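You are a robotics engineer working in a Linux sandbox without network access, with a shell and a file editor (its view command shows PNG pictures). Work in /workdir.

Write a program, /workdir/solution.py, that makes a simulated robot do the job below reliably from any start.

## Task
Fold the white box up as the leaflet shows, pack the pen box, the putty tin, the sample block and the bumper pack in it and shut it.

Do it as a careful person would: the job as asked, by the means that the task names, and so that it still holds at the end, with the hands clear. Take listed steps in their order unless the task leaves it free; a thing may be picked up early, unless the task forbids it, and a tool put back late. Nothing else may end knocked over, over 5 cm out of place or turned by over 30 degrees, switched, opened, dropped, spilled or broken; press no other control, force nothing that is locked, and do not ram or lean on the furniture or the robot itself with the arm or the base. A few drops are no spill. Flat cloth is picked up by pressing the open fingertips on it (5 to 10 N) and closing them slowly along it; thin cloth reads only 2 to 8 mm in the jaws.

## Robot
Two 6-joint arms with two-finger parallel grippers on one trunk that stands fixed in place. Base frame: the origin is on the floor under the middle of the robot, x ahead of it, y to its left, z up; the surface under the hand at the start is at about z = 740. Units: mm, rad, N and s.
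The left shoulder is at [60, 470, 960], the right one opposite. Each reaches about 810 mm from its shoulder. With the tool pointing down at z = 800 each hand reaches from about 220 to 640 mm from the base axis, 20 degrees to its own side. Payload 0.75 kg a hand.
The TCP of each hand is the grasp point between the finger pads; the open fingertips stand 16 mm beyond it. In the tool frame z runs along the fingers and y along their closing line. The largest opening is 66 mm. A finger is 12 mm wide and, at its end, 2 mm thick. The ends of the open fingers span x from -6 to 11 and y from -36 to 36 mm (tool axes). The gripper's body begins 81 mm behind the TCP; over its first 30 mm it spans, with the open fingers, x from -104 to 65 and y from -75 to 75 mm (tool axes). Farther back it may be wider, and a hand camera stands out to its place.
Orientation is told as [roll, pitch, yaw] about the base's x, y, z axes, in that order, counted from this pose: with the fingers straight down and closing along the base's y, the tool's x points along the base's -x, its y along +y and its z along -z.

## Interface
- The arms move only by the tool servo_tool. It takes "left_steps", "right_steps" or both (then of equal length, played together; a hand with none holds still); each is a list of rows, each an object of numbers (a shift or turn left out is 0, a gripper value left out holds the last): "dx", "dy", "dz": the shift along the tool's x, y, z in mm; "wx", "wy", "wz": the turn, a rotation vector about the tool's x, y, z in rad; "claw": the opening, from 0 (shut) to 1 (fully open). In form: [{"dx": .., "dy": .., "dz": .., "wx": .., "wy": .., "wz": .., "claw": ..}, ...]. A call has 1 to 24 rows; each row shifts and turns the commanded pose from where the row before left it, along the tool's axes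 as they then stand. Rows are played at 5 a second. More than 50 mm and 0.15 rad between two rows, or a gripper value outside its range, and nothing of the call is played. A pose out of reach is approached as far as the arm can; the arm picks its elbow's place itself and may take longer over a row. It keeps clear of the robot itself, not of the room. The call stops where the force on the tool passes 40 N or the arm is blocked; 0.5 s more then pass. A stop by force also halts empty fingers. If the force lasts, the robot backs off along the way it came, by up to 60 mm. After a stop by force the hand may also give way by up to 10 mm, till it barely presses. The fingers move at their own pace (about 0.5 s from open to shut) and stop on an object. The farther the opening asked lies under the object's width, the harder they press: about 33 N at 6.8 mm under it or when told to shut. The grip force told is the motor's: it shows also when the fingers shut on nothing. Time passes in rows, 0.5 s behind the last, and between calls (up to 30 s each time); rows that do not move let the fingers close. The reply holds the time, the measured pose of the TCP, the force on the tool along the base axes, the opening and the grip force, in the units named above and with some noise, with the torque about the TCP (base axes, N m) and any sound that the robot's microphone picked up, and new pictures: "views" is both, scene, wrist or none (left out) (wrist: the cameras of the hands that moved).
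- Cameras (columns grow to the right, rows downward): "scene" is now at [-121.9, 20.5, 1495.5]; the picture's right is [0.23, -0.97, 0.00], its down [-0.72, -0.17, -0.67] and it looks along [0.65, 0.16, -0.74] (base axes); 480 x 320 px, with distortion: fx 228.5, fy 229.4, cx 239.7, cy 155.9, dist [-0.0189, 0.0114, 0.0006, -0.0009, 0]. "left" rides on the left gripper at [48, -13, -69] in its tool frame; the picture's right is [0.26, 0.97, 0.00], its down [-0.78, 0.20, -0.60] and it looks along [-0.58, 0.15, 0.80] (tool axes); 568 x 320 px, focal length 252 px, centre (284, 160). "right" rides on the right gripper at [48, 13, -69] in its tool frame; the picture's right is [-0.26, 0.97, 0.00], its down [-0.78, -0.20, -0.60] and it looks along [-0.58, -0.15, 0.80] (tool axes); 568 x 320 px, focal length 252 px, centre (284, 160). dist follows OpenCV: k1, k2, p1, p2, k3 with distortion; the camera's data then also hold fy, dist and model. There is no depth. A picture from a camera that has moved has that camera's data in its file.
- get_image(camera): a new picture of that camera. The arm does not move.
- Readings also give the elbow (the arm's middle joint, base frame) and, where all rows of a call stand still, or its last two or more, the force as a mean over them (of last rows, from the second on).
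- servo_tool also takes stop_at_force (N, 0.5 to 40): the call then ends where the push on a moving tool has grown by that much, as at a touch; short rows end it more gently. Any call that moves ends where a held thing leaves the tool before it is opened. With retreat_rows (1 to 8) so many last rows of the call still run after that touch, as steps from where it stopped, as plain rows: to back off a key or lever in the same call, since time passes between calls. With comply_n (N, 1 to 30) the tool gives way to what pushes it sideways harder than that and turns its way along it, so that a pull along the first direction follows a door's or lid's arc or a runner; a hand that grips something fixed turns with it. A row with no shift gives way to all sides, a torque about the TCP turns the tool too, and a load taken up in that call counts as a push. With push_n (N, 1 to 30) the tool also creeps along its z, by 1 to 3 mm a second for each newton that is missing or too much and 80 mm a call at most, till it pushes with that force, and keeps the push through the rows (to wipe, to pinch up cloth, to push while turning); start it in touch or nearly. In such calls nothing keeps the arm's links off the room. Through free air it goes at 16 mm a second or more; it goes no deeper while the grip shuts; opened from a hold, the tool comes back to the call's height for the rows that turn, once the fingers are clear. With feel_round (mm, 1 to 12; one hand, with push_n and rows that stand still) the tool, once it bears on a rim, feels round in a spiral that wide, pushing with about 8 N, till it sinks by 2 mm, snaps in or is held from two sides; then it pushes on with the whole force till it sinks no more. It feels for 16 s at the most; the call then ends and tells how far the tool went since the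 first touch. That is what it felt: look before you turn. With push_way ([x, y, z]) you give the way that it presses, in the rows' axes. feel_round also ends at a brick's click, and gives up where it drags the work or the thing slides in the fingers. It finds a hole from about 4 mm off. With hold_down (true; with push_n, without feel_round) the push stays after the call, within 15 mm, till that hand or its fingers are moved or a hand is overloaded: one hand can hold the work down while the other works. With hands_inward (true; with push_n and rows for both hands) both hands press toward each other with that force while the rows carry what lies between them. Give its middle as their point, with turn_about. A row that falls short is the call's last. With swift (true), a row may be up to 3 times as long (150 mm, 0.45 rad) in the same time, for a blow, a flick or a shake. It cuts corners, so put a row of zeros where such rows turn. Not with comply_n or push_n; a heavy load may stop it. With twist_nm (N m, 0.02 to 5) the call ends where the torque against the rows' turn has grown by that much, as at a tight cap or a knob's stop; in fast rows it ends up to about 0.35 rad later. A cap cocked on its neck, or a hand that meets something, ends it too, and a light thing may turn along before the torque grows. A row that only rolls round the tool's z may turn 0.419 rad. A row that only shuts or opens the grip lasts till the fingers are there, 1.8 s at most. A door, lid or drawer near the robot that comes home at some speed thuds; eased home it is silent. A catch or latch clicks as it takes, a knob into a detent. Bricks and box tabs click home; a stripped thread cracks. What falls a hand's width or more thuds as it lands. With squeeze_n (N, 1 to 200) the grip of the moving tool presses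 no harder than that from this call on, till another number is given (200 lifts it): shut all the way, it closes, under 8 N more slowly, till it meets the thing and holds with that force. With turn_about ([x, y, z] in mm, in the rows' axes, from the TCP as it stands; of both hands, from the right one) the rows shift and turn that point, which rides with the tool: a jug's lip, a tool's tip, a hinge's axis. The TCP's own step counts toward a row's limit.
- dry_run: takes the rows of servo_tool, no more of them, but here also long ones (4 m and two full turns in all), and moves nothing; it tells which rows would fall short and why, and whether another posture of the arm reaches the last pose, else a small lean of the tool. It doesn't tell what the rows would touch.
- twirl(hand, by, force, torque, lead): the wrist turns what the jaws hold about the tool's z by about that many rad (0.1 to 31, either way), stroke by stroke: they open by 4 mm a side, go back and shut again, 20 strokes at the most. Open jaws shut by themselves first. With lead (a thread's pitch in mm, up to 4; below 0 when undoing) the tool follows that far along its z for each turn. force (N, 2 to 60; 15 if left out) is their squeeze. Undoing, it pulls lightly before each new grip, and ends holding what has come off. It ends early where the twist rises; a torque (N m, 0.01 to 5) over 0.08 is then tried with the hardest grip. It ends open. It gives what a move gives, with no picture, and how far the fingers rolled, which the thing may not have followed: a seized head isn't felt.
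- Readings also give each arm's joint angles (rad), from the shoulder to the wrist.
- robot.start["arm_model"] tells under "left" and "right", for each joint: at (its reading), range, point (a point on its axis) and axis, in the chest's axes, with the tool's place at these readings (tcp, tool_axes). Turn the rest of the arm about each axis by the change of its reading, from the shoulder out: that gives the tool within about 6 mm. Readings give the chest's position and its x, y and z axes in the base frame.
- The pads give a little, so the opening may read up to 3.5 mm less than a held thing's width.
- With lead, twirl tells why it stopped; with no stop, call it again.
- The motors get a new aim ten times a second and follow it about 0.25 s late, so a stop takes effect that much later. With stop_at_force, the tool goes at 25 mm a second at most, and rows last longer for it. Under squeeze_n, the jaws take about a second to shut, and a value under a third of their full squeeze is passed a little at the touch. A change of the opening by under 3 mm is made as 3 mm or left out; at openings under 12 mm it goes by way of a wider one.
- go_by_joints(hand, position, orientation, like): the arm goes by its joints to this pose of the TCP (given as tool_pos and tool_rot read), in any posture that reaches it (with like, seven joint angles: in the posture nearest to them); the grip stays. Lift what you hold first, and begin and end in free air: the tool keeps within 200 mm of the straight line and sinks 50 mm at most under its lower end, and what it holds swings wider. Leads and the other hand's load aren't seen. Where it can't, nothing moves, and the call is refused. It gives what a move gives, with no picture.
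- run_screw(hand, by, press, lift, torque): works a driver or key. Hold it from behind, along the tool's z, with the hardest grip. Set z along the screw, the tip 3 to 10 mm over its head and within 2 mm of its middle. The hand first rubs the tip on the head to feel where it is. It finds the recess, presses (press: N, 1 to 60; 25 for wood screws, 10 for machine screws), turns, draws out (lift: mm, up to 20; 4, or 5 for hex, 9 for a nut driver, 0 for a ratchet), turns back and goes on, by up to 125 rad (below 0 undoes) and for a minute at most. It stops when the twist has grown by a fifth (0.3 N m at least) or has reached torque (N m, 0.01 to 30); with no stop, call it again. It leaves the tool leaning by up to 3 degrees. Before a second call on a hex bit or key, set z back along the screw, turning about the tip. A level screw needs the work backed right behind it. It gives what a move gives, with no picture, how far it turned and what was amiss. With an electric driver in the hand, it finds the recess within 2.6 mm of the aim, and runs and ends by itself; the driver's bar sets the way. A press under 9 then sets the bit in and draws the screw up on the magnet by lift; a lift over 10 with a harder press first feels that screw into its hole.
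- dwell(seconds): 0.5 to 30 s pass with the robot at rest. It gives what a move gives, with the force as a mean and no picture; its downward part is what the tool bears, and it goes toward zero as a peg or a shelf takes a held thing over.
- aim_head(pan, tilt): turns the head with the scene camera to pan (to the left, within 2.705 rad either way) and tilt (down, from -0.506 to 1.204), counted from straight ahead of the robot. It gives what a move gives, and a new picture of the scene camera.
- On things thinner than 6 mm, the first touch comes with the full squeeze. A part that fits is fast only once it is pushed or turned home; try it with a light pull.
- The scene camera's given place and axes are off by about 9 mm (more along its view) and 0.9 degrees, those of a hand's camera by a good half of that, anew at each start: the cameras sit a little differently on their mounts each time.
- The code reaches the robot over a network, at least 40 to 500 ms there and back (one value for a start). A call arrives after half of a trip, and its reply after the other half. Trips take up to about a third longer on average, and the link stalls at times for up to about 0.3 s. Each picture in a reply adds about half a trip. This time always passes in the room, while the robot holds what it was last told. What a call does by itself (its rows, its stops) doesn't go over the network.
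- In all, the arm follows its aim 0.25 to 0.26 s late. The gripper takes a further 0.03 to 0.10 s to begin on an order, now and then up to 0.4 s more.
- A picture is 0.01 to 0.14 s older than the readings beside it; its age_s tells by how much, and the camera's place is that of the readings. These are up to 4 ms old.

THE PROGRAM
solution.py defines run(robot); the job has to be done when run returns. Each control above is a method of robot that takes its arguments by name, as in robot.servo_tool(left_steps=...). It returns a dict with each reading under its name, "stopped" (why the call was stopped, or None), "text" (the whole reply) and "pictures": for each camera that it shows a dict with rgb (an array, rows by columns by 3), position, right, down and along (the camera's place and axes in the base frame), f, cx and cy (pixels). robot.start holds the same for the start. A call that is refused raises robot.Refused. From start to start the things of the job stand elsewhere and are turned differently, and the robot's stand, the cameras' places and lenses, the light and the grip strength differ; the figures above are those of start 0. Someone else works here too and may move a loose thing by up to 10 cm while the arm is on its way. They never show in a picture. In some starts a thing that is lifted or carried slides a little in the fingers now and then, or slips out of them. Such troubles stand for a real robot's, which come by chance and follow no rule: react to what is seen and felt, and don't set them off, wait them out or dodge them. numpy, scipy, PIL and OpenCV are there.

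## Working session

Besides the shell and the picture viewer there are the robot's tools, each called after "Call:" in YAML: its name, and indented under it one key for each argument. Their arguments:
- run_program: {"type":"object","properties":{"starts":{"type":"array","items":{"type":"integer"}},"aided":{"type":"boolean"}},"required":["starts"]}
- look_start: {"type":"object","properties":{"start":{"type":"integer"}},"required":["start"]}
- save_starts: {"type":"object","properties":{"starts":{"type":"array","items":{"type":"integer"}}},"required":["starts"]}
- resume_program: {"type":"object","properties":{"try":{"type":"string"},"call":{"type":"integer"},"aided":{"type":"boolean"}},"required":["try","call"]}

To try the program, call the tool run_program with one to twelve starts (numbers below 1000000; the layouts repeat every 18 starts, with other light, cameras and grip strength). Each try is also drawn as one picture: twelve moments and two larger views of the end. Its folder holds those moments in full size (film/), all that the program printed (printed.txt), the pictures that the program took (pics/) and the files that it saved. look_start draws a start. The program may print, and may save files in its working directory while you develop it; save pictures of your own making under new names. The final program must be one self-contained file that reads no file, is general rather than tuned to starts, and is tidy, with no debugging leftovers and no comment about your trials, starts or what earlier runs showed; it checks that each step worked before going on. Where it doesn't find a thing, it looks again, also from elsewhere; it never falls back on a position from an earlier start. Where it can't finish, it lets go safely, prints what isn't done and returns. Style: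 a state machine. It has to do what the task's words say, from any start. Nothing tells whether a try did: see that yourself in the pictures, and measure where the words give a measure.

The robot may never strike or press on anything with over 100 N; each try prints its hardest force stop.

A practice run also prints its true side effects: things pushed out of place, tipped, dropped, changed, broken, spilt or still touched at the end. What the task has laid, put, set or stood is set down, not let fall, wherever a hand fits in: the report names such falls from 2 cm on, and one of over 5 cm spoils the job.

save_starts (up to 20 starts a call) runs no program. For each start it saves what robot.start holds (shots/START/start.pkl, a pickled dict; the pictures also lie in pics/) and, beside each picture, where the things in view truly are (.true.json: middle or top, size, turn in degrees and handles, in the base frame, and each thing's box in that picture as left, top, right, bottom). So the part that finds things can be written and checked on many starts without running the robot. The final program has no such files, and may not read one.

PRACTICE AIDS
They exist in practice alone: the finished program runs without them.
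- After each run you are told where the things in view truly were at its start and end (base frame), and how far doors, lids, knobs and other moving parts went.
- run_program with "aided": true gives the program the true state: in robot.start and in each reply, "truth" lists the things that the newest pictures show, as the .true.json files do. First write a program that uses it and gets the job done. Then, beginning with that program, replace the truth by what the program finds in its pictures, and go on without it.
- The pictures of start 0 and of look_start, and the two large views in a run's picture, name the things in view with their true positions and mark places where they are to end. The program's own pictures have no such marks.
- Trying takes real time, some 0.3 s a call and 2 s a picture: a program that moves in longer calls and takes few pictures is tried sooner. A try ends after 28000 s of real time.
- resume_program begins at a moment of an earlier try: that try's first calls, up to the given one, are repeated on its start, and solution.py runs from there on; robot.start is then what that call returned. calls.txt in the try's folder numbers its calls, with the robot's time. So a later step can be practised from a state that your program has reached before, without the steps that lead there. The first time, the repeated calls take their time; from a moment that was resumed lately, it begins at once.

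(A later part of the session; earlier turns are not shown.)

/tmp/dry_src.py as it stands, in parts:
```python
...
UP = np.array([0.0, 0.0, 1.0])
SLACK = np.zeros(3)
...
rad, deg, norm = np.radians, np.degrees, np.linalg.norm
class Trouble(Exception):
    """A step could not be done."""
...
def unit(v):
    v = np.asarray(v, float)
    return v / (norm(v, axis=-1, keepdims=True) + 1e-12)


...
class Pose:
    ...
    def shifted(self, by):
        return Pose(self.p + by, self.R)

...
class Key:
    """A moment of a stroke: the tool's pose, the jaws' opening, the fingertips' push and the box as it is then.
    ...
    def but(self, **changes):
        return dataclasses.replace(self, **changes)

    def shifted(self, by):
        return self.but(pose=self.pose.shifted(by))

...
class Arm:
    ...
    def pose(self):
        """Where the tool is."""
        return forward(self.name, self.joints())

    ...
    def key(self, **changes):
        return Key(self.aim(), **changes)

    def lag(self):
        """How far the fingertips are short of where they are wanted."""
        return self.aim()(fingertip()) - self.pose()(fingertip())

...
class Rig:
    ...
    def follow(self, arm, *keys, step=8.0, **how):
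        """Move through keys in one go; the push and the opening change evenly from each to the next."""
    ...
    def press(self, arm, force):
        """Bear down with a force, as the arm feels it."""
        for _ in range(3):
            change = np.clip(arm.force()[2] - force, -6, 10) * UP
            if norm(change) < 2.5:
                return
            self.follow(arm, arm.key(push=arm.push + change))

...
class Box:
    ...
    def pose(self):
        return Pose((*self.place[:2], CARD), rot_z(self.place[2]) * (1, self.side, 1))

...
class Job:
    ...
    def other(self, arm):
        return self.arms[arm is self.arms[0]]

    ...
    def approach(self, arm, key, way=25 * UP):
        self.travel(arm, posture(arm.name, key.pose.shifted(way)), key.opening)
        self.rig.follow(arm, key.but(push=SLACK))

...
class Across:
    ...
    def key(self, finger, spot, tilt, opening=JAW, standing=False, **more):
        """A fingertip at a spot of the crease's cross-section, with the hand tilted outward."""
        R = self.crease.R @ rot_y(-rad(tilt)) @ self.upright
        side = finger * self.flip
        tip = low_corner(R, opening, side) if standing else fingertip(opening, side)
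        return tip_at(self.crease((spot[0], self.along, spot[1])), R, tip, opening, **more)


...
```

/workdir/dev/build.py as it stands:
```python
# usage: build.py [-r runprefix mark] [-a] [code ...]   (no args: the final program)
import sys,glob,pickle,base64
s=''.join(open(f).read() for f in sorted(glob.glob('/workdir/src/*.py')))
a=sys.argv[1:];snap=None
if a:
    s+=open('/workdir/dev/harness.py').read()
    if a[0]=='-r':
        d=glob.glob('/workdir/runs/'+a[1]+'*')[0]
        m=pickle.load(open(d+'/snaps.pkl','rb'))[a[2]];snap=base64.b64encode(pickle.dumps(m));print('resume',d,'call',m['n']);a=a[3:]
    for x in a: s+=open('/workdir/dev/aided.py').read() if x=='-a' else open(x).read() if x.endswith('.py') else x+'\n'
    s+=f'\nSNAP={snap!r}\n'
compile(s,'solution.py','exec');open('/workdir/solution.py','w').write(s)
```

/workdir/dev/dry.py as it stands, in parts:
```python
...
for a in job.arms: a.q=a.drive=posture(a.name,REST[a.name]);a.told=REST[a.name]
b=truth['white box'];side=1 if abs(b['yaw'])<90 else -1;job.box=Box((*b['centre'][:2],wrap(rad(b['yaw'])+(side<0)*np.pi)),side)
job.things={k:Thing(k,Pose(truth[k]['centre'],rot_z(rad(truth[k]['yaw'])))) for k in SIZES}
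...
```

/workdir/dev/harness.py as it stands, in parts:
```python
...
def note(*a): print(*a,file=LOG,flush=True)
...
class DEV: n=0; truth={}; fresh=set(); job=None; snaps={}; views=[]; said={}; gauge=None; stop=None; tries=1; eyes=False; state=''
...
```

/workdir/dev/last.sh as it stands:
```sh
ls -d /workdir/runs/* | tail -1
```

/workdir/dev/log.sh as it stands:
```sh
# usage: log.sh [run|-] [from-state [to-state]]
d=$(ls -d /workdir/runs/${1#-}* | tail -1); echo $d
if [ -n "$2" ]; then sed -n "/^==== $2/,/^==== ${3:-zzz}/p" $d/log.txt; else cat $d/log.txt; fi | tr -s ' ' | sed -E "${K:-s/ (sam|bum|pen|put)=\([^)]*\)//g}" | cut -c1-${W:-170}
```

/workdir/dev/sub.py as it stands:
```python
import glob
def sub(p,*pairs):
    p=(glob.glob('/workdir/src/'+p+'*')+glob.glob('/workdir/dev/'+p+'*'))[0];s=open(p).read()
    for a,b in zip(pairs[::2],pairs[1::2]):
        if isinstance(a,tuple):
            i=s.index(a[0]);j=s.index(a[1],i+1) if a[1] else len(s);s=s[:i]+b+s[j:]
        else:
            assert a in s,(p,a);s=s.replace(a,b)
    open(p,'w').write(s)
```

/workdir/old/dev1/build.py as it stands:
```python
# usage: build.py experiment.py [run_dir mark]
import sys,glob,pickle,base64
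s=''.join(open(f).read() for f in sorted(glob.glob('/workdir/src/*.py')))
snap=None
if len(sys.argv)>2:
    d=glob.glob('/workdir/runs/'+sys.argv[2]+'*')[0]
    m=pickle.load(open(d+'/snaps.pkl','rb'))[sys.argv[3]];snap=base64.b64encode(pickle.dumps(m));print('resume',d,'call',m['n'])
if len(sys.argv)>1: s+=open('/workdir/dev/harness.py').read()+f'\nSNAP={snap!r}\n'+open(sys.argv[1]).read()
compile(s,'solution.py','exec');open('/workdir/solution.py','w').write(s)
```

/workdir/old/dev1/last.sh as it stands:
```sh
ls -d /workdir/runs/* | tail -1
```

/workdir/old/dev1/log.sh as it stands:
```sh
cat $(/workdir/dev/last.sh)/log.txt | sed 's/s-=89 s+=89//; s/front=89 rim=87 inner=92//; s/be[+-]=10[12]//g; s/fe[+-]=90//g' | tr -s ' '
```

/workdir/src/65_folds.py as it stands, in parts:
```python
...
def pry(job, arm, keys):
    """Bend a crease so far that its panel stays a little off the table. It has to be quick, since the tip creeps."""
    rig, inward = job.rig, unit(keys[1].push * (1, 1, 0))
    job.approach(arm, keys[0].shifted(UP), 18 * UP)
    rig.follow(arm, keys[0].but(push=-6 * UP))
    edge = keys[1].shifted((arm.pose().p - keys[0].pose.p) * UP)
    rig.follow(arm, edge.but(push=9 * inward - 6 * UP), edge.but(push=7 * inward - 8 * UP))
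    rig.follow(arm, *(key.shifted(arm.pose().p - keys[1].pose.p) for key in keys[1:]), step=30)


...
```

```bash
cd /workdir; bash dev/log.sh 103_start25 roll_front | head -34 | cut -c1-150; echo; bash dev/log.sh 103_start42 | head -32 | tail -14 | cut -c1-150
```

```text
/workdir/runs/103_start25
==== roll_front call 205 t 454 ns=66 fs=68 nfe=69 ffe=72 front=18 rim=59 B=(416,-14,y1,t0)
 best l roll_front.clamping [-36, 1] 1.0
 206 L10 -1,58,79 e3,2,0 F0,1,-2 o66 g0 
 207 L22 -74,54,80 e0,1,-1 F1,-1,1 o66 g0 
 208 L9 -100,56,67 e-1,0,-2 F0,1,1 o66 g0 
 209 L8 -98,56,10 e0,0,1 F-2,3,2 o66 g0 
 210 L3 -98,57,8 e0,1,-1 P0,0,-22 F3,-5,20 o66 g0 
 211 L1 -98,57,9 e0,1,-1 P0,0,-28 F4,-6,22 o66 g0 
 212 L1 -99,56,9 e-1,0,-1 P0,0,-33 F3,-5,29 o66 g0 
 213 get_image [l F3,-5,29] 
 look s77 e0.1,0.5,0.2 
 look s76 e0.2,0.7,0.2 
 best r roll_front.raising [-1] 0.4
 216 R8 -29,-143,97 e1,-1,1 F5,2,-2 o66 g0 
 217 R5 -30,-144,62 e0,-2,1 F1,0,1 o66 g0 
 218 R2 -33,-132,25 e-3,0,2 F-2,-2,2 o66 g0 
 219 R2 -31,-109,22 e-1,1,-1 P3,3,-4 F-3,-2,2 o66 g0 
 220 R1 -30,-108,28 e0,0,-2 P3,3,-3 F0,0,-3 o66 g0 [l F1,-3,30] front=23
 221 R2 -30,-105,37 e0,-4,-4 P2,2,-2 F-1,-2,-5 o66 g1 front=33
 222 R5 -29,-95,41 e1,-5,-2 P2,2,0 F-5,-6,0 o66 g1 front=48
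 223 L7 -84,62,6 e-6,6,-1 P0,0,-35 F-6,8,38 o27 g1 [r F-3,-5,-0] ns=91 nfe=88 front=43 B=(412,-7,y1,t0)
 224 L2 -84,61,7 e-6,6,0 P0,0,-25 F0,1,3 o27 g2 STOP stopped in row 2 (left hand): the force on the tool passed its limit at 40 N (the rea [r F1,-0,0]
!!!! roll_front 224 Stopped('stopped in row 2 (left hand): the force on the tool passed its limit at 40 N (the readings are from after the stop); the 
 225 L1 -83,60,9 e1,-1,3 F1,-1,-2 o27 g1 ns=87 nfe=79 front=28 back=2 B=(417,-4,y1,t2)
 226 L4 -83,60,10 e1,-1,4 F0,0,-2 o41 g0 ns=72 nfe=69 front=26 B=(420,-3,y-1,t3)
 227 L11 -77,88,90 e1,-2,8 F2,-2,-2 o41 g0 ns=71 front=21 back=0 B=(425,5,y-2,t0)
 228 R1 -26,-103,37 e1,-8,-3 F1,0,1 o66 g0 
 229 R4 -26,-103,37 e0,-8,-4 F1,0,1 o66 g0 
 230 R12 -34,-122,119 e0,-8,-3 F0,-1,-3 o66 g0 
 231 L20 -115,498,244 e-1,0,2 F3,-1,1 o66 g0 
 233 R14 -124,-465,247 e-1,-3,4 F3,-1,1 o66 g0 
 236 R11 -56,-213,177 e2,1,0 F-3,-2,0 o66 g0 
 237 L10 -74,262,234 e-2,-2,-3 F-3,1,-1 o66 g0 

 31 R10 -7,-220,113 e1,0,0 F-3,-1,0 o66 g0 
 33 R18 112,184,117 e-2,0,0 F-2,-3,2 o66 g0 
 35 R22 119,-33,84 e-2,0,0 F3,3,-1 o66 g0 
 36 R22 48,-155,106 e-1,2,-1 F3,2,-1 o66 g0 
 37 R11 22,-193,125 e-1,0,0 F2,2,-1 o66 g0 
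 39 R22 -73,-219,143 e0,1,-1 F3,2,-1 o66 g0 
 40 R18 -134,-235,134 e7,2,2 F2,0,-1 o66 g0 
!!!! survey 40 Refused('it found no way there; nothing moved') ['survey:2108', 'travel:1194', 'anchor:349'] B=(422,-147,y-15,t0)
 41 L1 -272,587,243 e-1,0,0 F2,0,0 o66 g0 
 42 R7 -126,-236,134 e8,0,0 F-2,0,0 o66 g0 
 43 L2 -271,587,241 e-2,0,-2 F-3,0,0 o66 g0 
 45 R16 -19,-360,226 e6,-19,-17 F-2,-1,-1 o66 g0 
 47 R4 -26,-342,243 e-1,0,0 F2,0,1 o66 g0 
==== survey call 49 t 106 B=(422,-147,y-15,t0)
```

```bash
cd /workdir; bash dev/log.sh 103_start34 raise_near_side | head -30 | cut -c1-150; echo; bash dev/log.sh 103_start37 raise_back | head -16 | cut -c1-150;  bash dev/log.sh 103_start39 raise_back | head -12 | cut -c1-150; bash dev/log.sh 103_start45 crease_rim | head -40 | cut -c1-150
```

```text
/workdir/runs/103_start34
==== raise_near_side call 113 t 225 B=(418,31,y32,t0)
 best l pinning [0, 28, 1] 1.0
 114 L20 106,-36,26 e-3,-1,-3 F-1,4,1 o0 g16 
 115 L4 106,-35,3 e-4,-1,-1 F-2,5,1 o0 g16 
 116 L3 106,-36,2 e-4,-1,-2 P0,0,-20 F2,-9,18 o0 g17 
 117 L1 105,-36,2 e-5,-2,-2 P0,0,-24 F2,-6,24 o0 g16 
 118 R13 -173,-105,126 e-1,0,0 F-4,-1,1 o66 g0 [l F6,-6,23] 
 119 get_image B=(418,32,y32,t0)
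 look s122 e-1.5,0.2,0.5 
 best r tipping [36, 0, 1] 0.45
 122 R13 -113,-29,22 e0,1,-1 F-4,-2,1 o66 g0 
 123 R3 -114,-29,5 e0,1,0 F0,1,2 o66 g0 
 124 R1 -114,-30,3 e-1,0,0 P0,0,-6 F0,0,9 o65 g0 
 125 R4 -107,-31,3 e-2,-1,0 P7,0,-8 F-7,-1,10 o66 g0 
 126 R10 -108,-29,107 e-2,2,1 F5,2,0 o66 g0 [l F3,-3,24] front=1
 127 R13 -127,-29,20 e1,1,0 F-1,0,1 o66 g0 
 128 R1 -128,-28,18 e0,2,-1 P0,0,-8 F5,2,7 o63 g0 
 129 R5 -111,-28,19 e-8,2,-3 F-17,-5,13 o66 g0 front=0 B=(419,34,y32,t0)
 130 R20 -39,-30,168 e0,0,-1 F-5,-2,0 o66 g0 ns=1 front=1 B=(419,34,y31,t0)
 131 R7 -62,-31,150 e1,-1,1 F4,1,-1 o0 g17 
 132 R4 -62,-31,149 e1,-1,0 F5,2,0 o0 g16 
!!!! raise_near_side 132 Trouble('the near side is not in the jaws') ['raise_near_side:1648', 'pinch:1398', 'require:35'] B=(419,34,y31,t0)
 133 R1 -62,-30,150 e0,0,1 F-2,-1,0 o0 g16 
 134 L3 108,-36,6 e1,-2,4 F0,2,-1 o0 g17 
 135 L4 109,-37,7 e1,-3,5 F-1,0,-1 o14 g0 
 136 L12 108,-11,81 e1,0,0 F2,-5,-1 o14 g0 
 137 L19 140,441,242 e1,-2,-1 F2,-2,1 o66 g0 
 139 R22 -353,-377,240 e1,0,0 F2,-1,1 o66 g0 fw=1
 140 R2 -367,-373,242 e1,0,0 F3,0,0 o66 g0 

/workdir/runs/103_start37
==== raise_back call 336 t 650 fs=89 ns=89 ffe=90 nfe=90 fbe=101 nbe=101 front=89 rim=91 inner=88 B=(413,14,y178,t0)
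 337 R8 -15,289,182 e1,2,0 F4,-3,-1 o66 g0 
 look s100 e0.0,1.2,0.4 
 best r raise_back.<lambda> [0, 1] 1.0
 341 R16 1,341,26 e1,0,0 F3,-1,-2 o66 g0 
 342 R3 0,343,8 e0,1,-1 F1,0,1 o66 g0 
 343 R1 -4,344,2 e-4,3,-6 P0,0,-6 F1,-1,2 o66 g0 
 344 R4 -3,344,2 e-3,10,0 P0,-7,-8 F-5,10,22 o66 g0 [l F4,-6,24] 
 345 R10 -2,342,102 e1,1,1 F2,0,2 o66 g0 [l F2,-2,26] 
 346 R6 -18,302,180 e0,1,-2 F-3,2,0 o66 g0 
 look s106 e-0.6,1.1,0.7 
!!!! raise_back 349 Trouble("the lid doesn't come off the table") ['raise_back:1871', 'require:35'] fs=89 ns=89 ffe=90 nfe=90 fbe=101 nbe=101 front=89
 350 R1 -19,303,179 e-1,0,-2 F1,-1,2 o66 g0 
 351 L3 2,-32,3 e1,2,1 F-1,0,-1 o65 g0 
 352 L4 3,-31,5 e2,2,3 F0,-1,-1 o65 g0 
/workdir/runs/103_start39
==== raise_back call 327 t 693 ns=89 fs=89 nfe=90 ffe=90 nbe=101 fbe=101 front=89 rim=91 inner=88 B=(415,-11,y1,t0)
 328 L8 -15,287,184 e0,1,1 F5,-3,0 o66 g0 
 look s76 e0.3,1.4,-0.4 
 look s76 e0.6,1.3,-0.4 
 best l raise_back.<lambda> [0, 1] 1.0
 332 L16 0,342,24 e0,0,-1 F4,-1,-2 o66 g0 
 333 L3 -1,342,6 e-1,0,0 F0,0,2 o66 g0 
 334 L1 -4,343,2 e-4,1,-3 P0,0,-6 F0,-1,8 o66 g0 [r F5,6,27] 
 335 L4 -4,335,2 e-4,2,0 P0,-7,-8 F0,7,13 o66 g1 
 336 L10 -4,335,102 e-1,1,1 F0,0,2 o66 g0 [r F2,3,30] lid=3 flap=1
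 337 L6 -19,301,181 e-1,0,-1 F-4,1,-1 o66 g0 
/workdir/runs/103_start45
==== crease_rim call 156 t 353 ns=70 fs=62 nfe=68 ffe=68 B=(404,-19,y-1,t0)
 157 R14 -97,-466,243 e1,0,0 F3,0,1 o66 g0 
 best l grip_wall.stroke [-20, -1] 0.97
 158 L11 -3,58,83 e-1,0,4 F0,0,-2 o66 g0 
 159 L7 -120,-15,74 e-3,0,3 F1,-5,-2 o30 g0 
 160 L6 -103,-30,36 e0,0,4 F-1,3,0 o30 g0 
 161 L4 -101,-29,36 e2,1,4 F-1,3,1 o2 g33 ns=69 B=(407,-18,y-1,t0)
 162 L6 -101,-30,77 e1,0,3 F0,-1,-2 o2 g33 ns=58 ffe=67 B=(405,-18,y-1,t11)
 best r crease_rim.stroke [10, -1] 1.0
 163 R13 -7,-192,53 e-2,0,1 F-3,0,2 o66 g0 
 164 R4 -6,-192,27 e-1,0,0 F-2,-1,1 o66 g0 B=(405,-19,y-1,t11)
 165 R6 -9,-164,24 e-4,-1,-1 P0,0,-10 F-2,-2,15 o64 g0 
 166 L4 -101,-28,50 e2,2,4 F0,-1,2 o2 g33 [r F-2,-2,14] ns=64 B=(407,-16,y0,t5)
 167 L4 -100,-27,49 e3,3,2 F1,-1,1 o30 g0 back=1 B=(407,-16,y0,t1)
 168 L4 -117,-13,89 e0,1,2 F1,-4,-1 o30 g0 
 best l hold.stroke [20, 20] 1.0
 169 L6 -2,60,67 e1,3,4 F-2,3,1 o66 g0 
 170 L8 -4,62,6 e0,4,3 F-2,2,2 o66 g0 
 171 L3 -4,62,3 e-1,4,0 P0,0,-20 F4,-3,17 o66 g0 [r F1,-2,15] front=4 rim=1 inner=1 back=0 B=(407,-15,y0,t0)
 172 L1 -4,61,3 e-1,4,0 P0,0,-26 F3,-3,24 o66 g0 
 173 L1 -4,63,2 e-1,5,-1 P0,0,-29 F3,-3,24 o65 g0 front=3
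 174 L1 -4,63,2 e-1,5,-1 P0,0,-32 F5,-4,26 o65 g0 
 175 get_image [l F4,-4,26] 
 look s65 e-1.9,-0.5,-0.5 
 look s66 e-1.1,-0.1,-0.3 
 178 R9 2,-120,49 e2,-3,0 P0,1,2 F-3,-5,0 o66 g1 [l F2,-2,28] front=29 rim=6 inner=4 B=(406,-15,y0,t0)
 179 R1 1,-119,49 e1,-2,0 P0,3,1 F-3,-5,-1 o66 g1 front=30
 180 R7 1,-135,30 e1,4,3 P0,3,1 F2,1,0 o2 g33 front=37 rim=7 inner=1
 181 R4 1,-135,30 e1,4,3 P0,3,1 F2,0,1 o2 g33 B=(406,-14,y0,t0)
 182 R6 0,-135,28 e0,6,6 P0,1,0 F2,2,-2 o2 g33 front=34 rim=21 inner=4
 183 R6 0,-140,19 e0,3,1 P0,0,-2 F-2,-1,4 o2 g33 front=22 rim=47
 184 R6 0,-142,15 e0,2,1 P-1,-1,-2 F-1,-1,4 o2 g33 front=16 rim=68
 185 R6 0,-142,13 e0,2,3 P-1,-1,-3 F-2,-2,8 o2 g33 front=13 rim=84 inner=6
 186 R5 0,-142,13 e0,3,4 P-1,-1,-4 F-4,-2,9 o2 g33 front=12 rim=94 inner=10
!!!! crease_rim 186 Trouble("the right hand can't reach") ['crease_rim:1722', 'work:389', 'follow:377'] ns=64 fs=62 nfe=68 ffe=67 front=12 rim=94 inne
 187 R1 -1,-139,18 e-1,2,5 F3,3,1 o2 g33 front=20 rim=93 inner=4
 188 R4 -1,-140,19 e0,2,6 F-1,-1,1 o16 g0 front=18 rim=82
 189 R12 8,-119,92 e0,0,1 F-1,0,-2 o16 g0 rim=50 inner=1
 190 L4 -4,58,9 e1,0,7 F0,-2,-3 o66 g0 
```

```bash
cd /workdir; bash dev/log.sh 103_start25 roll_front | sed -n '35,56p' | cut -c1-150; bash dev/log.sh 103_start45 crease_rim | sed -n '41,75p' | grep -v "^ [0-9]* [LR]" | cut -c1-150;  for r in runs/10[23]*; do echo $(basename $r) $(sed -n '/^==== shut_lid /,$p' $r/log.txt | grep look | head -12| cut -c8-60 | sed -E 's/ e[-0-9.,]+//' | tr '\n' '|'); done
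```

```text
 look s112 e0.1,0.8,0.3 
 look s119 e0.1,0.5,0.3 front:53/21 rim:0/59
 look s111 e0.2,0.7,0.3 
 look s106 e0.1,0.7,0.3 rim:54/59 inner:5/1
 look s110 e0.2,0.5,0.3 front:54/21 rim:-0/59
 look s126 e0.7,-0.6,0.3 front:55/21 rim:-1/59 inner:97/1
 241 L9 -146,476,244 e-2,2,2 F3,-1,0 o66 g0 
 242 R11 -108,-487,243 e4,-2,1 F2,-1,1 o66 g0 
 best l roll_front.clamping [-36, 1] 1.0
 243 L20 -99,55,69 e-1,0,-1 F-2,2,1 o66 g0 
 244 L8 -100,54,11 e-1,-2,2 F-1,2,2 o66 g0 
 245 L3 -99,55,9 e-1,-1,0 P0,0,-22 F2,-3,21 o65 g0 
 246 L1 -100,55,9 e-2,0,-1 P0,0,-28 F2,-3,25 o65 g0 
 247 get_image [l F2,-3,25] 
 look s22 e-0.2,-1.1,0.3 front:55/21 rim:-1/59 inner:97/1
 look s9 e1.3,-22.1,0.7 front:55/21 rim:-1/59 inner:97/1
 best r roll_front.raising [-1] 0.54
 250 R14 -33,-123,116 e-3,1,1 F-2,-2,1 o66 g0 
 251 R5 -33,-123,80 e-3,2,0 F0,1,1 o66 g0 
 252 R2 -31,-114,42 e-1,1,0 F-2,-2,2 o66 g0 
 253 R2 -27,-104,39 e3,-11,-3 F-7,-13,6 o66 g1 B=(425,6,y-2,t0)
 254 R2 -25,-102,39 e5,-11,-3 P2,5,-3 F-7,-14,7 o66 g1 [l F1,-0,29] ffe=74 front=22 B=(426,7,y-1,t0)
 look s134 e0.2,1.4,0.0 front:38/18 rim:10/50 inner:7/1
 look s139 e0.2,1.1,-0.0 front:30/18 rim:22/50 inner:8/1
 look s144 e0.3,0.6,0.1 rim:54/50
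 look s132 e0.2,1.5,0.1 front:29/18 rim:58/50 inner:8/1
 look s143 e0.4,1.3,0.1 front:30/18 rim:54/50
 look s149 e0.4,1.6,0.0 front:34/18 rim:23/50
==== fold_front_ears+ call 205 t 466 ns=64 fs=62 nfe=68 ffe=67 front=18 rim=50 B=(406,-14,y0,t0)
 best l hold.stroke [20, 20] 1.0
 look s102 e0.4,0.8,-0.2 front:34/18 rim:23/50
==== crease_rim+ call 215 t 482 ns=64 fs=62 nfe=68 ffe=67 front=18 rim=50 B=(406,-14,y0,t0)
 best l grip_wall.stroke [-20, -1] 0.56
 best r crease_rim.stroke [0, -1] 1.0
102_start28 s114 |s103 nbe:100/90 fbe:101/90 inner:96/88 |s188 inner:97/88 flap:92/87|
102_start29 s89 inner:96/88|s102 nbe:102/90 fbe:101/90 inner:96/88|s224 inner:97/88 flap:72/86|
102_start31
102_start32 s92 inner:97/89|s96 nbe:101/90 fbe:102/90 flap:101/93|s208 inner:97/89 flap:73/87|
102_start33 s89 |s98 nbe:99/90 fbe:102/90 flap:100/94|s188 inner:98/89 flap:107/87|
102_start34
102_start35 s-7 inner:99/88 back:91/73 lid:27/17|ut_lid 667 Trouble('the box is not where it was') ['s|s188 inner:99/88 back:104/38 lid:76/10 |s165 inner:101/88 back:34/38 lid:15/10|s154 inner:101/88 flap:67/60|s168 inner:100/88 back:33/38 lid:16/10|s163 rim:84/91 inner:97/88 back:29/38 li|s155 inner:99/88 back:118/38 lid:73/10 |s175 inner:99/88 back:94/38 lid:86/10 |s105 inner:99/88 back:103/38 lid:76/10|s204 inner:99/88 back:105/9 lid:75/21 f|s193 inner:101/88|
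102_start36 s70 inner:98/89|s91 nbe:98/90 fbe:101/90 back:93/89 lid:|s179 inner:97/89 flap:73/88|
103_start25
103_start31 s73 inner:98/88|s71 inner:98/88|s110 fbe:100/90 inner:97/88 flap:98/94|s190 inner:97/88 flap:91/87|s90 inner:98/88 back:4/88 lid:51/92 fl|s95 inner:98/88 back:28/88 lid:13/92 f|s98 inner:98/88 back:49/88 lid:55/92|s102 inner:98/88 back:63/88 lid:43/92 |s169 rim:84/91 inner:96/88 flap:106/87|s187 inner:97/88 flap:73/87|
103_start34
103_start35 s74 inner:98/88|s77 inner:98/88|s101 nbe:99/90 fbe:102/90 inner:99/88 |s189 inner:100/88 flap:106/87|s97 inner:100/88 back:2/88 lid:5/93 fl|s96 inner:100/88 back:28/88 lid:18/93|s102 inner:100/88 back:47/88 lid:63/93 |s116 inner:100/88 back:66/88 lid:46/93 |s185 inner:100/88 flap:92/87|s199 inner:100/88 flap:107/87|
103_start37
103_start38 s92 inner:99/88|s84 nbe:103/90 fbe:101/90 inner:99/88 f|s225 inner:100/88 flap:83/91|s154 rim:84/91 inner:99/88 back:91/87 f|s195 inner:99/88 flap:81/91|s190 inner:99/88 flap:75/91|s194 inner:99/88 flap:76/91|s197 inner:100/88 flap:75/91|s226 inner:100/88 flap:84/91|s142 inner:100/88 flap:72/91|s116 rim:84/91 inner:100/88 flap:74/90|s231 rim:83/91 inner:100/88 flap:70/90|
103_start39 s73 inner:98/88|s76 inner:98/88|s112 nbe:102/90 fbe:100/90 inner:98/8|s151 nbe:102/90 inner:98/88|s91 nbe:102/90 inner:100/88 back:3/88 |s96 nbe:102/90 inner:100/88 back:28/88|s100 nbe:102/90 inner:100/88 back:48/8|s105 nbe:102/90 inner:100/88 back:65/8|s153 nbe:102/90 inner:99/88|s153 nbe:102/90 inner:98/88|
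103_start40 s80 inner:98/88|s100 fbe:100/90 inner:98/88 flap:103/9|s193 inner:100/88 flap:92/87|s81 inner:99/88 back:2/88 lid:8/93|s89 inner:99/88 back:28/88 lid:22/93 |s95 inner:99/88 back:48/88 lid:68/93 |s98 inner:99/88 back:65/88 lid:47/93 |s187 inner:100/88 flap:93/87|s191 inner:100/88 flap:94/87|
103_start41 s91 |s103 fbe:101/90 flap:100/93|s229 flap:74/87|s121 back:2/88 flap:92/87|s127 back:28/88 flap:54/87|s133 back:47/88 lid:69/93 flap:107/87|s136 back:65/88 lid:69/93|s228 flap:91/87|s225 flap:74/87|
103_start42
103_start45
103_start48 s79 inner:97/89|s81 inner:97/89|s92 fbe:99/90 flap:85/94|s213 inner:97/89|s109 inner:99/89 back:3/88 lid:42/93 fla|s115 inner:99/89 back:29/88 lid:12/93|s119 inner:99/89 back:49/88 lid:39/93 fl|s121 inner:99/89 back:66/88 lid:47/93 fl|s209 inner:97/89|s214 inner:97/89 flap:74/87|
```

```bash
cd /workdir; cat > dev/hard.py <<'E'
# hard.py prefix... : calls with a high force reading
import sys,glob,re,collections,numpy as np
for p in sys.argv[2:]:
  for d in sorted(glob.glob(f'/workdir/runs/{p}*')):
    st='survey';o=collections.OrderedDict()
    for l in open(d+'/log.txt'):
        if l.startswith('===='): st=l.split()[1]
        for m in re.finditer(r'F(-?\d+),(-?\d+),(-?\d+)',l):
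            f=np.linalg.norm([int(x) for x in m.groups()])
            if f>=float(sys.argv[1]) and f>o.get(st,(0,))[0]: o[st]=(round(f),l.split()[0])
    print(d[-11:],' '.join(f'{k}:{v[0]}@{v[1]}' for k,v in o.items()))
E
python3 dev/hard.py 34 102 103; for r in runs/10[23]*; do echo $(basename $r) $(grep -A1 -E "P(7,0|0,-7),-8" $r/log.txt | grep -v "^--" | sed -E 's/^ *[0-9]+ [LR][0-9]+ [-0-9,]+ //; s/ o6. g[0-9]+//; s/\[[^]]*\]//; s/P[-0-9,]+//; s/B=\([-0-9]*,[-0-9]*,y[-0-9]*,//' | awk 'NR%2{printf "%s -> ",$0;next}{$1="";$2="";print $0" |"}' | head -5 ); done
```

```text
102_start28 roll_front:36@305
102_start29 roll_front:34@210
102_start31 
102_start32 
102_start33 roll_front:37@231
102_start34 
102_start35 roll_front:35@242
102_start36 roll_front:37@211
103_start25 roll_front:39@223
103_start31 roll_front:35@227
103_start34 
103_start35 roll_front:36@222
103_start37 roll_front:35@233
103_start38 roll_front:36@237
103_start39 
103_start40 
103_start41 roll_front:35@230
103_start42 
103_start45 
103_start48 
102_start28 e1,-4,0 F-4,-1,16 t0) -> fs=1 t1) | e-3,0,0 F-6,-1,10 -> ns=1 front=0 | e-3,5,0 F-2,7,12 -> lid=3 |
102_start29 e0,-3,0 F-4,0,11 t0) -> fs=3 front=1 back=1 t3) | e-1,8,0 F-2,11,16 -> lid=3 flap=1 t0) |
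102_start31
102_start32 e0,-2,0 F-9,-4,15 -> fs=1 t1) | e-3,6,0 F-3,8,14 -> lid=3 flap=1 t0) |
102_start33 e0,-3,0 F-6,0,13 -> ns=1 fs=2 t2) | e-4,5,0 F-2,9,15 -> lid=3 flap=1 |
102_start34
102_start35 e0,-4,0 F-5,0,11 t0) -> ns=1 fs=2 t2) | e-4,3,0 F-3,9,16 -> lid=3 flap=1 |
102_start36 e0,2,-1 F-3,0,12 -> ns=1 fs=2 t2) | e-4,4,-1 F-3,10,17 -> lid=3 flap=1 |
103_start25 e0,0,1 F-5,-1,13 t0) -> ns=1 fs=2 t2) |
103_start31 e0,-1,-1 F-8,-4,13 t0) -> fs=2 fbe=1 fw=1 t2) | e-2,10,0 F-4,11,20 -> | e0,5,0 F-2,8,16 -> lid=2 flap=1 |
103_start34 e-2,-1,0 F-7,-1,10 -> front=1 | e-1,-2,0 F-7,0,12 t0) -> front=0 | e-1,-2,0 F-6,-1,12 -> ns=2 front=0 | e-1,-3,1 F-6,-2,10 -> ns=2 |
103_start35 e0,-3,0 F-8,-3,14 t0) -> fs=2 t2) | e-2,6,0 F-2,8,19 -> lid=3 flap=1 |
103_start37 e1,3,0 F-8,5,16 t0) -> fs=2 fbe=1 fw=2 t2) | e-3,10,0 F-5,10,22 -> | e-4,8,-1 F-3,11,12 -> | e-2,9,0 F-4,12,22 -> | e-4,5,0 F-5,9,16 -> flap=1 |
103_start38 e0,-3,1 F-6,0,11 t0) -> fs=3 front=1 t3) | e-1,1,0 F-3,7,13 -> lid=3 flap=1 |
103_start39 e1,-4,-1 F-4,0,11 t0) -> fs=2 t2) | e-4,2,0 F0,7,13 -> lid=3 flap=1 |
103_start40 e0,-5,0 F-6,-1,11 t0) -> fs=4 front=1 back=1 t4) | e-3,6,0 F-3,9,16 -> lid=3 flap=1 |
103_start41 e-1,-2,-1 F-9,-3,16 -> fs=4 front=1 back=1 t4) | e-3,2,-1 F-3,6,15 -> lid=3 flap=1 |
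103_start42
103_start45 e0,-4,0 F-6,-1,11 t0) -> fs=2 t2) |
103_start48 e-1,-2,0 F-8,-1,13 -> fs=3 front=1 back=1 t3) | e-3,6,-1 F-3,11,18 -> lid=3 flap=1 t0) |
```

View /workdir/runs/103_start34/film.png

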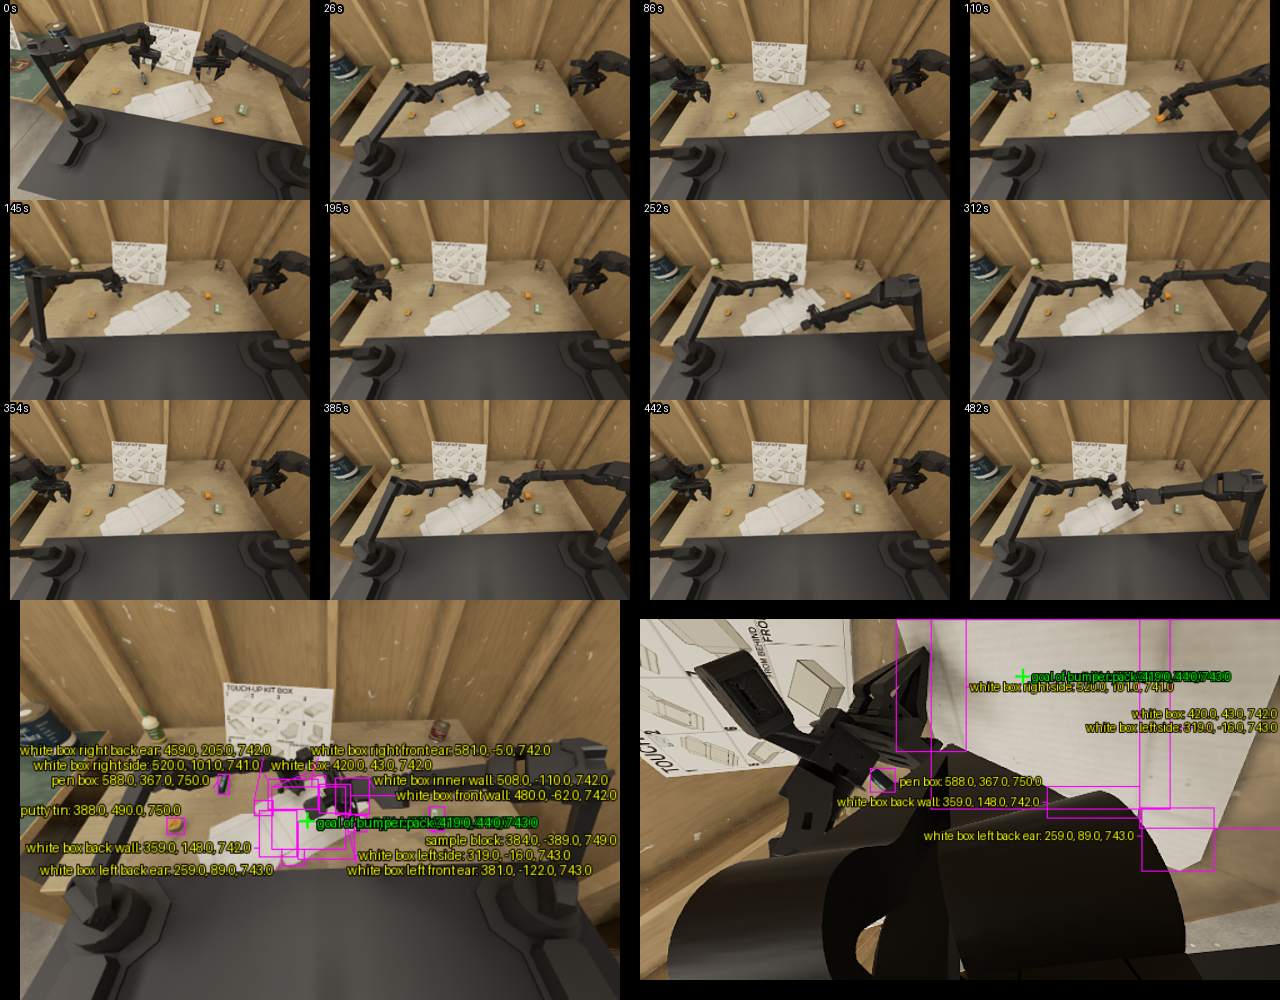

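```bash
cd /workdir/dev; python3 - <<'E'
from sub import sub
sub('65_',
("""    edge = keys[1].shifted((arm.pose().p""","""    rig.follow(arm, *(key.shifted(arm.pose().p - keys[1]"""),
"""    drift = arm.pose().p - keys[0].pose.p
    edge = keys[1].shifted(drift - inward * (drift @ inward))
    for down in (6, 3, 0):
        rig.follow(arm, edge.but(push=9 * inward - down * UP), edge.but(push=7 * inward - 8 * UP))
        if arm.lag() @ inward < 4:
            break
""")
E
cat > e.py <<'E'
def pry(job, arm, keys):
    rig, inward = job.rig, unit(keys[1].push * (1, 1, 0))
    def edge_z():
        t=DEV.truth['white box left side'];return t['centre'][2]+25*np.sin(rad(t['now']+DEV.truth['white box']['tilt']))
    for bite,last in ((7,3),(7,4),(4,4),(10,4),(7,5),(4,5),(10,5)):
        job.approach(arm, keys[0].shifted(UP), 18 * UP)
        rig.follow(arm, keys[0].but(push=-6 * UP))
        drift = arm.pose().p - keys[0].pose.p
        edge = keys[1].shifted(drift - inward * (drift @ inward))
        rig.follow(arm, edge.but(push=9 * inward - 6 * UP), edge.but(push=bite * inward - 8 * UP))
        z0,e0=arm.pose().p[2],edge_z()
        rig.follow(arm, *(key.shifted(arm.pose().p - keys[1].pose.p).but(push=key.push*bite/7) for key in keys[1:last+1]), step=30)
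        note('  EXP bite',bite,last,'tip %.1f edge %.1f'%(arm.pose().p[2]-z0,edge_z()-e0),'lead',arm.lead,DEV.truth['white box']['tilt'],DEV.truth['white box left side']['now'])
        rig.follow(arm,Key(arm.pose(),push=SLACK).shifted(-20*inward))
    raise Trouble('done')
E
cd ..; python3 dev/build.py -r 103_start34 raise_near_side dev/e.py
```

```text
resume /workdir/runs/103_start34 call 113
```

Call:
resume_program:
  try: "103_start34"
  call: 113
  aided: true

```text
start 34: the program ran to its end; ended at 293 s after 54 calls; force stops 0; side effects: kit box right side is still touched; picture: runs/104_start34/film.png
truly, at the start (base frame, mm): white box middle [389.0, 0.0, 741.0], turned 31.0 degrees; pen box middle [522.0, 295.0, 750.0], turned -153.0 degrees; white box inside top [388.0, 2.0, 743.0], turned 31.0 degrees; putty tin middle [367.0, 456.0, 750.0], turned -143.0 degrees; sample block middle [384.0, -389.0, 749.0], turned 162.0 degrees; bumper pack middle [279.0, -236.0, 750.0], turned 111.0 degrees; white box right lid wing middle [357.0, 261.0, 741.0], turned to 0.0 degrees (shut 90.0, open 0.0); white box right back ear middle [427.0, 163.0, 741.0], turned to 0.0 degrees (shut 90.0, open 0.0); white box lid middle [267.0, 204.0, 741.0], turned to 0.0 degrees (shut 90.0, open 0.0); white box left front ear middle [352.0, -164.0, 741.0], turned to -0.0 degrees (shut 90.0, open 0.0); white box left side middle [289.0, -59.0, 741.0], turned to 0.0 degrees (shut 90.0, open 0.0); white box back wall middle [327.0, 104.0, 741.0], turned to -0.0 degrees (shut 90.0, open 0.0); white box front wall middle [451.0, -104.0, 741.0], turned to -0.0 degrees (shut 90.0, open 0.0); white box wall top middle [465.0, -128.0, 741.0], turned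 to -0.0 degrees (shut 90.0, open 0.0); white box inner wall middle [479.0, -151.0, 741.0], turned to 0.0 degrees (shut 90.0, open 0.0); white box lid flap middle [210.0, 300.0, 741.0], turned to 0.0 degrees (shut 90.0, open 0.0)
truly, at the end (base frame, mm): white box middle [421.0, 32.0, 742.0], turned 33.0 degrees; pen box middle [588.0, 367.0, 750.0], turned -180.0 degrees; white box inside top [420.0, 33.0, 743.0], turned 33.0 degrees; putty tin middle [388.0, 490.0, 750.0], turned -22.0 degrees; sample block middle [384.0, -389.0, 749.0], turned 162.0 degrees; bumper pack middle [505.0, -348.0, 750.0], turned 180.0 degrees; white box right side middle [518.0, 96.0, 741.0], turned to 0.0 degrees (shut 90.0, open 0.0); white box right front ear middle [586.0, -7.0, 742.0], turned to 0.1 degrees (shut 90.0, open 0.0); white box left side middle [324.0, -32.0, 742.0], turned to 0.9 degrees (shut 90.0, open 0.0); white box left front ear middle [392.0, -135.0, 742.0], turned to 0.0 degrees (shut 90.0, open 0.0); white box front wall middle [488.0, -70.0, 742.0], turned to 0.5 degrees (shut 90.0, open 0.0); white box right back ear middle [452.0, 196.0, 742.0], turned to 0.2 degrees (shut 90.0, open 0.0); white box wall top middle [503.0, -93.0, 742.0], turned to -0.1 degrees (shut 90.0, open 0.0); white box inner wall middle [519.0, -116.0, 742.0], turned to -0.1 degrees (shut 90.0, open 0.0); white box left back ear middle [258.0, 68.0, 742.0], turned to 0.0 degrees (shut 90.0, open 0.0); white box back wall middle [354.0, 133.0, 742.0], turned to 0.4 degrees (shut 90.0, open 0.0)
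truly, parts that move: white box right lid wing turns from 90 (shut) to 0 (open) degrees: 0 at the start, 0 to 0 on the way, 0 at the end; white box right back ear turns from 90 (shut) to 0 (open) degrees: 0 at the start, 0 to 0.2 on the way, 0.2 at the end; white box lid turns from 90 (shut) to 0 (open) degrees: 0 at the start, 0 to 0 on the way, 0 at the end; white box left front ear turns from 90 (shut) to 0 (open) degrees: -0 at the start, -0.1 to 0.1 on the way, 0 at the end; white box left side turns from 90 (shut) to 0 (open) degrees: 0 at the start, -0.2 to 11.2 on the way, 0.9 at the end; white box back wall turns from 90 (shut) to 0 (open) degrees: -0 at the start, -0 to 2 on the way, 0.4 at the end; white box front wall turns from 90 (shut) to 0 (open) degrees: -0 at the start, -0 to 1.4 on the way, 0.5 at the end; white box wall top turns from 90 (shut) to 0 (open) degrees: -0 at the start, -0.1 to -0 on the way, -0.1 at the end
```

```bash
cd /workdir; bash dev/log.sh - | grep -B2 EXP | grep -v "^--" | cut -c1-150
```

```text
 126 R4 -107,-31,4 e-1,-1,1 P7,0,-8 F-6,-2,12 o66 g0 
 127 R3 -105,-31,25 e0,0,-3 P7,0,0 F-7,0,-3 o66 g1 ns=1 fs=5 front=1 back=2 B=(419,32,y32,t5)
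 EXP bite 7 3 tip 21.3 edge 20.6 lead [-0.9 -1. -1. 1. 1. -1. ] 5 0.9
 132 R4 -106,-34,3 e0,-2,0 P7,0,-8 F-4,-1,12 o66 g0 ns=0 B=(419,32,y32,t0)
 133 R4 -101,-33,47 e0,0,-5 P7,0,-1 F-4,2,-6 o66 g1 ns=11 fs=9 back=2 B=(420,32,y32,t9)
 EXP bite 7 4 tip 43.8 edge 43.4 lead [-1. -1. -1. 1. 1. -1.] 9 11.1
 138 R5 -106,-32,3 e0,-2,-1 P4,0,-8 F-4,-1,12 o66 g0 ns=0
 139 R4 -96,-36,53 e5,-4,2 P4,0,0 F0,0,-2 o66 g0 [l F3,-1,25] 
 EXP bite 4 4 tip 50.2 edge -0.1 lead [-1. -1. -1. 1. 1. -1.] 0 0.1
 144 R4 -105,-35,3 e1,-3,0 P10,0,-8 F-14,-2,11 o66 g0 [l F5,-4,19] B=(420,32,y33,t0)
 145 R4 -100,-35,46 e0,0,-5 P10,0,-1 F-10,1,-5 o66 g0 [l F2,-2,23] ns=11 fs=8 front=1 back=2 B=(421,32,y33,t8)
 EXP bite 10 4 tip 43.1 edge 42.2 lead [-1. -1. -1. 1. 1. -1.] 8 11.2
 150 R4 -105,-33,3 e1,-2,0 P7,0,-8 F-3,-1,14 o66 g0 [l F5,-2,20] ns=0 B=(421,32,y33,t0)
 151 R5 -82,-45,77 e12,-12,2 P7,0,-1 F-1,-1,-3 o66 g0 [l F2,-1,24] front=1
 EXP bite 7 5 tip 74.4 edge -0.1 lead [-1. -1. -1. 1. 1. -1.] 0 -0.2
 156 R5 -104,-34,3 e2,-4,0 P4,0,-8 F-1,-1,12 o66 g0 front=0
 157 R5 -87,-39,77 e6,-4,2 P4,0,-1 F0,-1,-3 o66 g0 [l F1,-2,23] front=1
 EXP bite 4 5 tip 74.0 edge 0.3 lead [-1. -1. -1. 1. 1. -1.] 0 0.4
 162 R4 -104,-35,3 e2,-5,0 P10,0,-8 F-10,-1,9 o66 g0 [l F5,-3,21] front=0
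 163 R5 -80,-47,78 e13,-12,4 P10,0,-2 F-1,1,-3 o66 g0 [l F2,-1,24] ns=1
 EXP bite 10 5 tip 75.4 edge 0.4 lead [-1. -1. -1. 1. 1. -1.] 0 0.9
```

```bash
cd /workdir/dev; python3 - <<'E'
from sub import sub
sub('e.py',"for bite,last in ((7,3),(7,4),(4,4),(10,4),(7,5),(4,5),(10,5)):","Y=job.box.pose().R[:,1]\n    for bite,end,side,last in ((7,7,0,4),(7,4,0,4),(8,4,0,5),(8,5.5,0,5),(7,7,2,5),(7,7,-2,5),(8,5,2,5),(8,3,2,5),(8,5,-2,5)):",
".but(push=key.push*bite/7) for key in keys[1:last+1])",".but(push=key.push*np.interp(i,(1,3),(bite,end))/7+side*Y) for i,key in enumerate(keys[1:last+1]))",
"'  EXP bite',bite,last,","'  EXP bite',bite,end,side,last,","'lead',arm.lead,","",
"        job.approach(arm, keys[0].shifted(UP), 18 * UP)\n","        job.approach(arm, keys[0].shifted(UP), 18 * UP);rig.press(job.other(arm),26)\n")
E
cd ..; python3 dev/build.py -r 103_start34 raise_near_side dev/e.py;for r in runs/10[23]*; do echo $(basename $r) $(grep -m1 "==== raise_near" $r/log.txt | cut -d' ' -f7) $(grep -m1 "best . tipping" $r/log.txt) $(grep -m1 -A1 "P7,0,-8" $r/log.txt | cut -d' ' -f4,5 ); done
```

```text
resume /workdir/runs/103_start34 call 113
102_start28 B=(477,21,y19,t0) best r tipping [28, 10, 1] 0.86 -104,1,5 e1,-4,0 -105,4,108 e-2,3,-1
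102_start29 B=(444,30,y28,t0) best r tipping [28, 0, 1] 0.91 -106,-63,4 e0,-3,0 -104,-62,109 e1,1,1
102_start31
102_start32 B=(472,23,y14,t0) best r tipping [36, 10, 1] 0.96 -105,3,4 e0,-2,0 -106,5,108 e-2,2,1
102_start33 B=(477,28,y24,t0) best r tipping [28, 0, 1] 1.0 -106,-63,3 e0,-3,0 -105,-61,107 e0,2,1
102_start34
102_start35 B=(451,32,y23,t0) best r tipping [36, 0, 1] 0.99 -105,-34,3 e0,-4,0 -105,-33,106 e-1,1,0
102_start36 B=(419,-23,y-36,t0) best l tipping [28, -28, 1] 0.76 -106,-32,6 e0,2,-1 -106,-32,108 e-1,0,-1
103_start25 B=(457,22,y4,t0) best r tipping [36, 10, 1] 1.0 -106,5,3 e0,0,1 -108,8,106 e-3,3,0
103_start31 B=(472,2,y-2,t0) best r tipping [28, 28, 1] 0.69 -106,63,5 e0,-1,-1 -109,65,111 e-5,2,3
103_start34 B=(418,31,y32,t0) best r tipping [36, 0, 1] 0.45 -107,-31,3 e-2,-1,0 -108,-29,107 e-2,2,1
103_start35 B=(452,33,y22,t0) best r tipping [36, 0, 1] 0.99 -106,-33,3 e0,-3,0 -105,-31,106 e-1,3,0
103_start37 B=(420,46,y-162,t0) best r tipping [28, -10, -1] 0.64 -104,28,3 e1,3,0 -108,27,106 e-5,-1,0
103_start38 B=(460,28,y21,t0) best r tipping [36, 0, 1] 1.0 -106,-63,2 e0,-3,1 -105,-62,106 e0,1,2
103_start39 B=(466,11,y3,t0) best r tipping [36, 10, 1] 0.96 -105,0,4 e1,-4,-1 -108,2,107 e-5,1,0
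103_start40 B=(450,33,y18,t0) best r tipping [36, 10, 1] 0.96 -106,0,2 e0,-5,0 -108,3,106 e-3,3,1
103_start41 B=(433,20,y18,t0) best r tipping [28, 10, 1] 0.53 -106,3,2 e-1,-2,-1 -107,2,105 e-1,0,0
103_start42
103_start45 B=(430,4,y9,t0) best r tipping [28, 0, 1] 0.98 -106,-64,2 e0,-4,0 -108,-63,107 e-3,0,1
103_start48 B=(415,23,y16,t0) best r tipping [28, 0, 1] 0.89 -107,-62,3 e-1,-2,0 -105,-61,106 e0,1,0
```

Call:
resume_program:
  try: "103_start34"
  call: 113
  aided: true

```text
start 34: the program ran to its end; ended at 306 s after 65 calls; force stops 0; side effects: kit box right side is still touched; picture: runs/105_start34/film.png
truly, at the start (base frame, mm): white box middle [389.0, 0.0, 741.0], turned 31.0 degrees; pen box middle [522.0, 295.0, 750.0], turned -153.0 degrees; white box inside top [388.0, 2.0, 743.0], turned 31.0 degrees; putty tin middle [367.0, 456.0, 750.0], turned -143.0 degrees; sample block middle [384.0, -389.0, 749.0], turned 162.0 degrees; bumper pack middle [279.0, -236.0, 750.0], turned 111.0 degrees; white box right lid wing middle [357.0, 261.0, 741.0], turned to 0.0 degrees (shut 90.0, open 0.0); white box right back ear middle [427.0, 163.0, 741.0], turned to 0.0 degrees (shut 90.0, open 0.0); white box lid middle [267.0, 204.0, 741.0], turned to 0.0 degrees (shut 90.0, open 0.0); white box left front ear middle [352.0, -164.0, 741.0], turned to -0.0 degrees (shut 90.0, open 0.0); white box left side middle [289.0, -59.0, 741.0], turned to 0.0 degrees (shut 90.0, open 0.0); white box back wall middle [327.0, 104.0, 741.0], turned to -0.0 degrees (shut 90.0, open 0.0); white box front wall middle [451.0, -104.0, 741.0], turned to -0.0 degrees (shut 90.0, open 0.0); white box wall top middle [465.0, -128.0, 741.0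], turned to -0.0 degrees (shut 90.0, open 0.0); white box inner wall middle [479.0, -151.0, 741.0], turned to 0.0 degrees (shut 90.0, open 0.0); white box lid flap middle [210.0, 300.0, 741.0], turned to 0.0 degrees (shut 90.0, open 0.0)
truly, at the end (base frame, mm): white box middle [420.0, 34.0, 742.0], turned 33.0 degrees; pen box middle [588.0, 367.0, 750.0], turned -180.0 degrees; white box inside top [419.0, 35.0, 743.0], turned 33.0 degrees; putty tin middle [388.0, 490.0, 750.0], turned -22.0 degrees; sample block middle [384.0, -389.0, 749.0], turned 162.0 degrees; bumper pack middle [505.0, -348.0, 750.0], turned 180.0 degrees; white box right side middle [517.0, 97.0, 741.0], turned to -0.0 degrees (shut 90.0, open 0.0); white box right front ear middle [584.0, -6.0, 742.0], turned to 0.2 degrees (shut 90.0, open 0.0); white box left side middle [322.0, -30.0, 742.0], turned to 0.6 degrees (shut 90.0, open 0.0); white box left front ear middle [389.0, -132.0, 742.0], turned to -0.0 degrees (shut 90.0, open 0.0); white box front wall middle [486.0, -68.0, 742.0], turned to 0.6 degrees (shut 90.0, open 0.0); white box right back ear middle [452.0, 198.0, 742.0], turned to 0.2 degrees (shut 90.0, open 0.0); white box wall top middle [501.0, -92.0, 742.0], turned to -0.1 degrees (shut 90.0, open 0.0); white box inner wall middle [516.0, -115.0, 742.0], turned to -0.1 degrees (shut 90.0, open 0.0); white box back wall middle [354.0, 135.0, 742.0], turned to 0.6 degrees (shut 90.0, open 0.0); white box left back ear middle [257.0, 72.0, 742.0], turned to 0.2 degrees (shut 90.0, open 0.0)
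truly, parts that move: white box right lid wing turns from 90 (shut) to 0 (open) degrees: 0 at the start, 0 to 0 on the way, 0 at the end; white box right back ear turns from 90 (shut) to 0 (open) degrees: 0 at the start, 0 to 0.2 on the way, 0.2 at the end; white box lid turns from 90 (shut) to 0 (open) degrees: 0 at the start, 0 to 0 on the way, 0 at the end; white box left front ear turns from 90 (shut) to 0 (open) degrees: -0 at the start, -0.1 to 0.3 on the way, -0 at the end; white box left side turns from 90 (shut) to 0 (open) degrees: 0 at the start, -0.1 to 1.1 on the way, 0.6 at the end; white box back wall turns from 90 (shut) to 0 (open) degrees: -0 at the start, -0 to 0.9 on the way, 0.6 at the end; white box front wall turns from 90 (shut) to 0 (open) degrees: -0 at the start, -0 to 0.7 on the way, 0.6 at the end; white box wall top turns from 90 (shut) to 0 (open) degrees: -0 at the start, -0.1 to -0 on the way, -0.1 at the end
```

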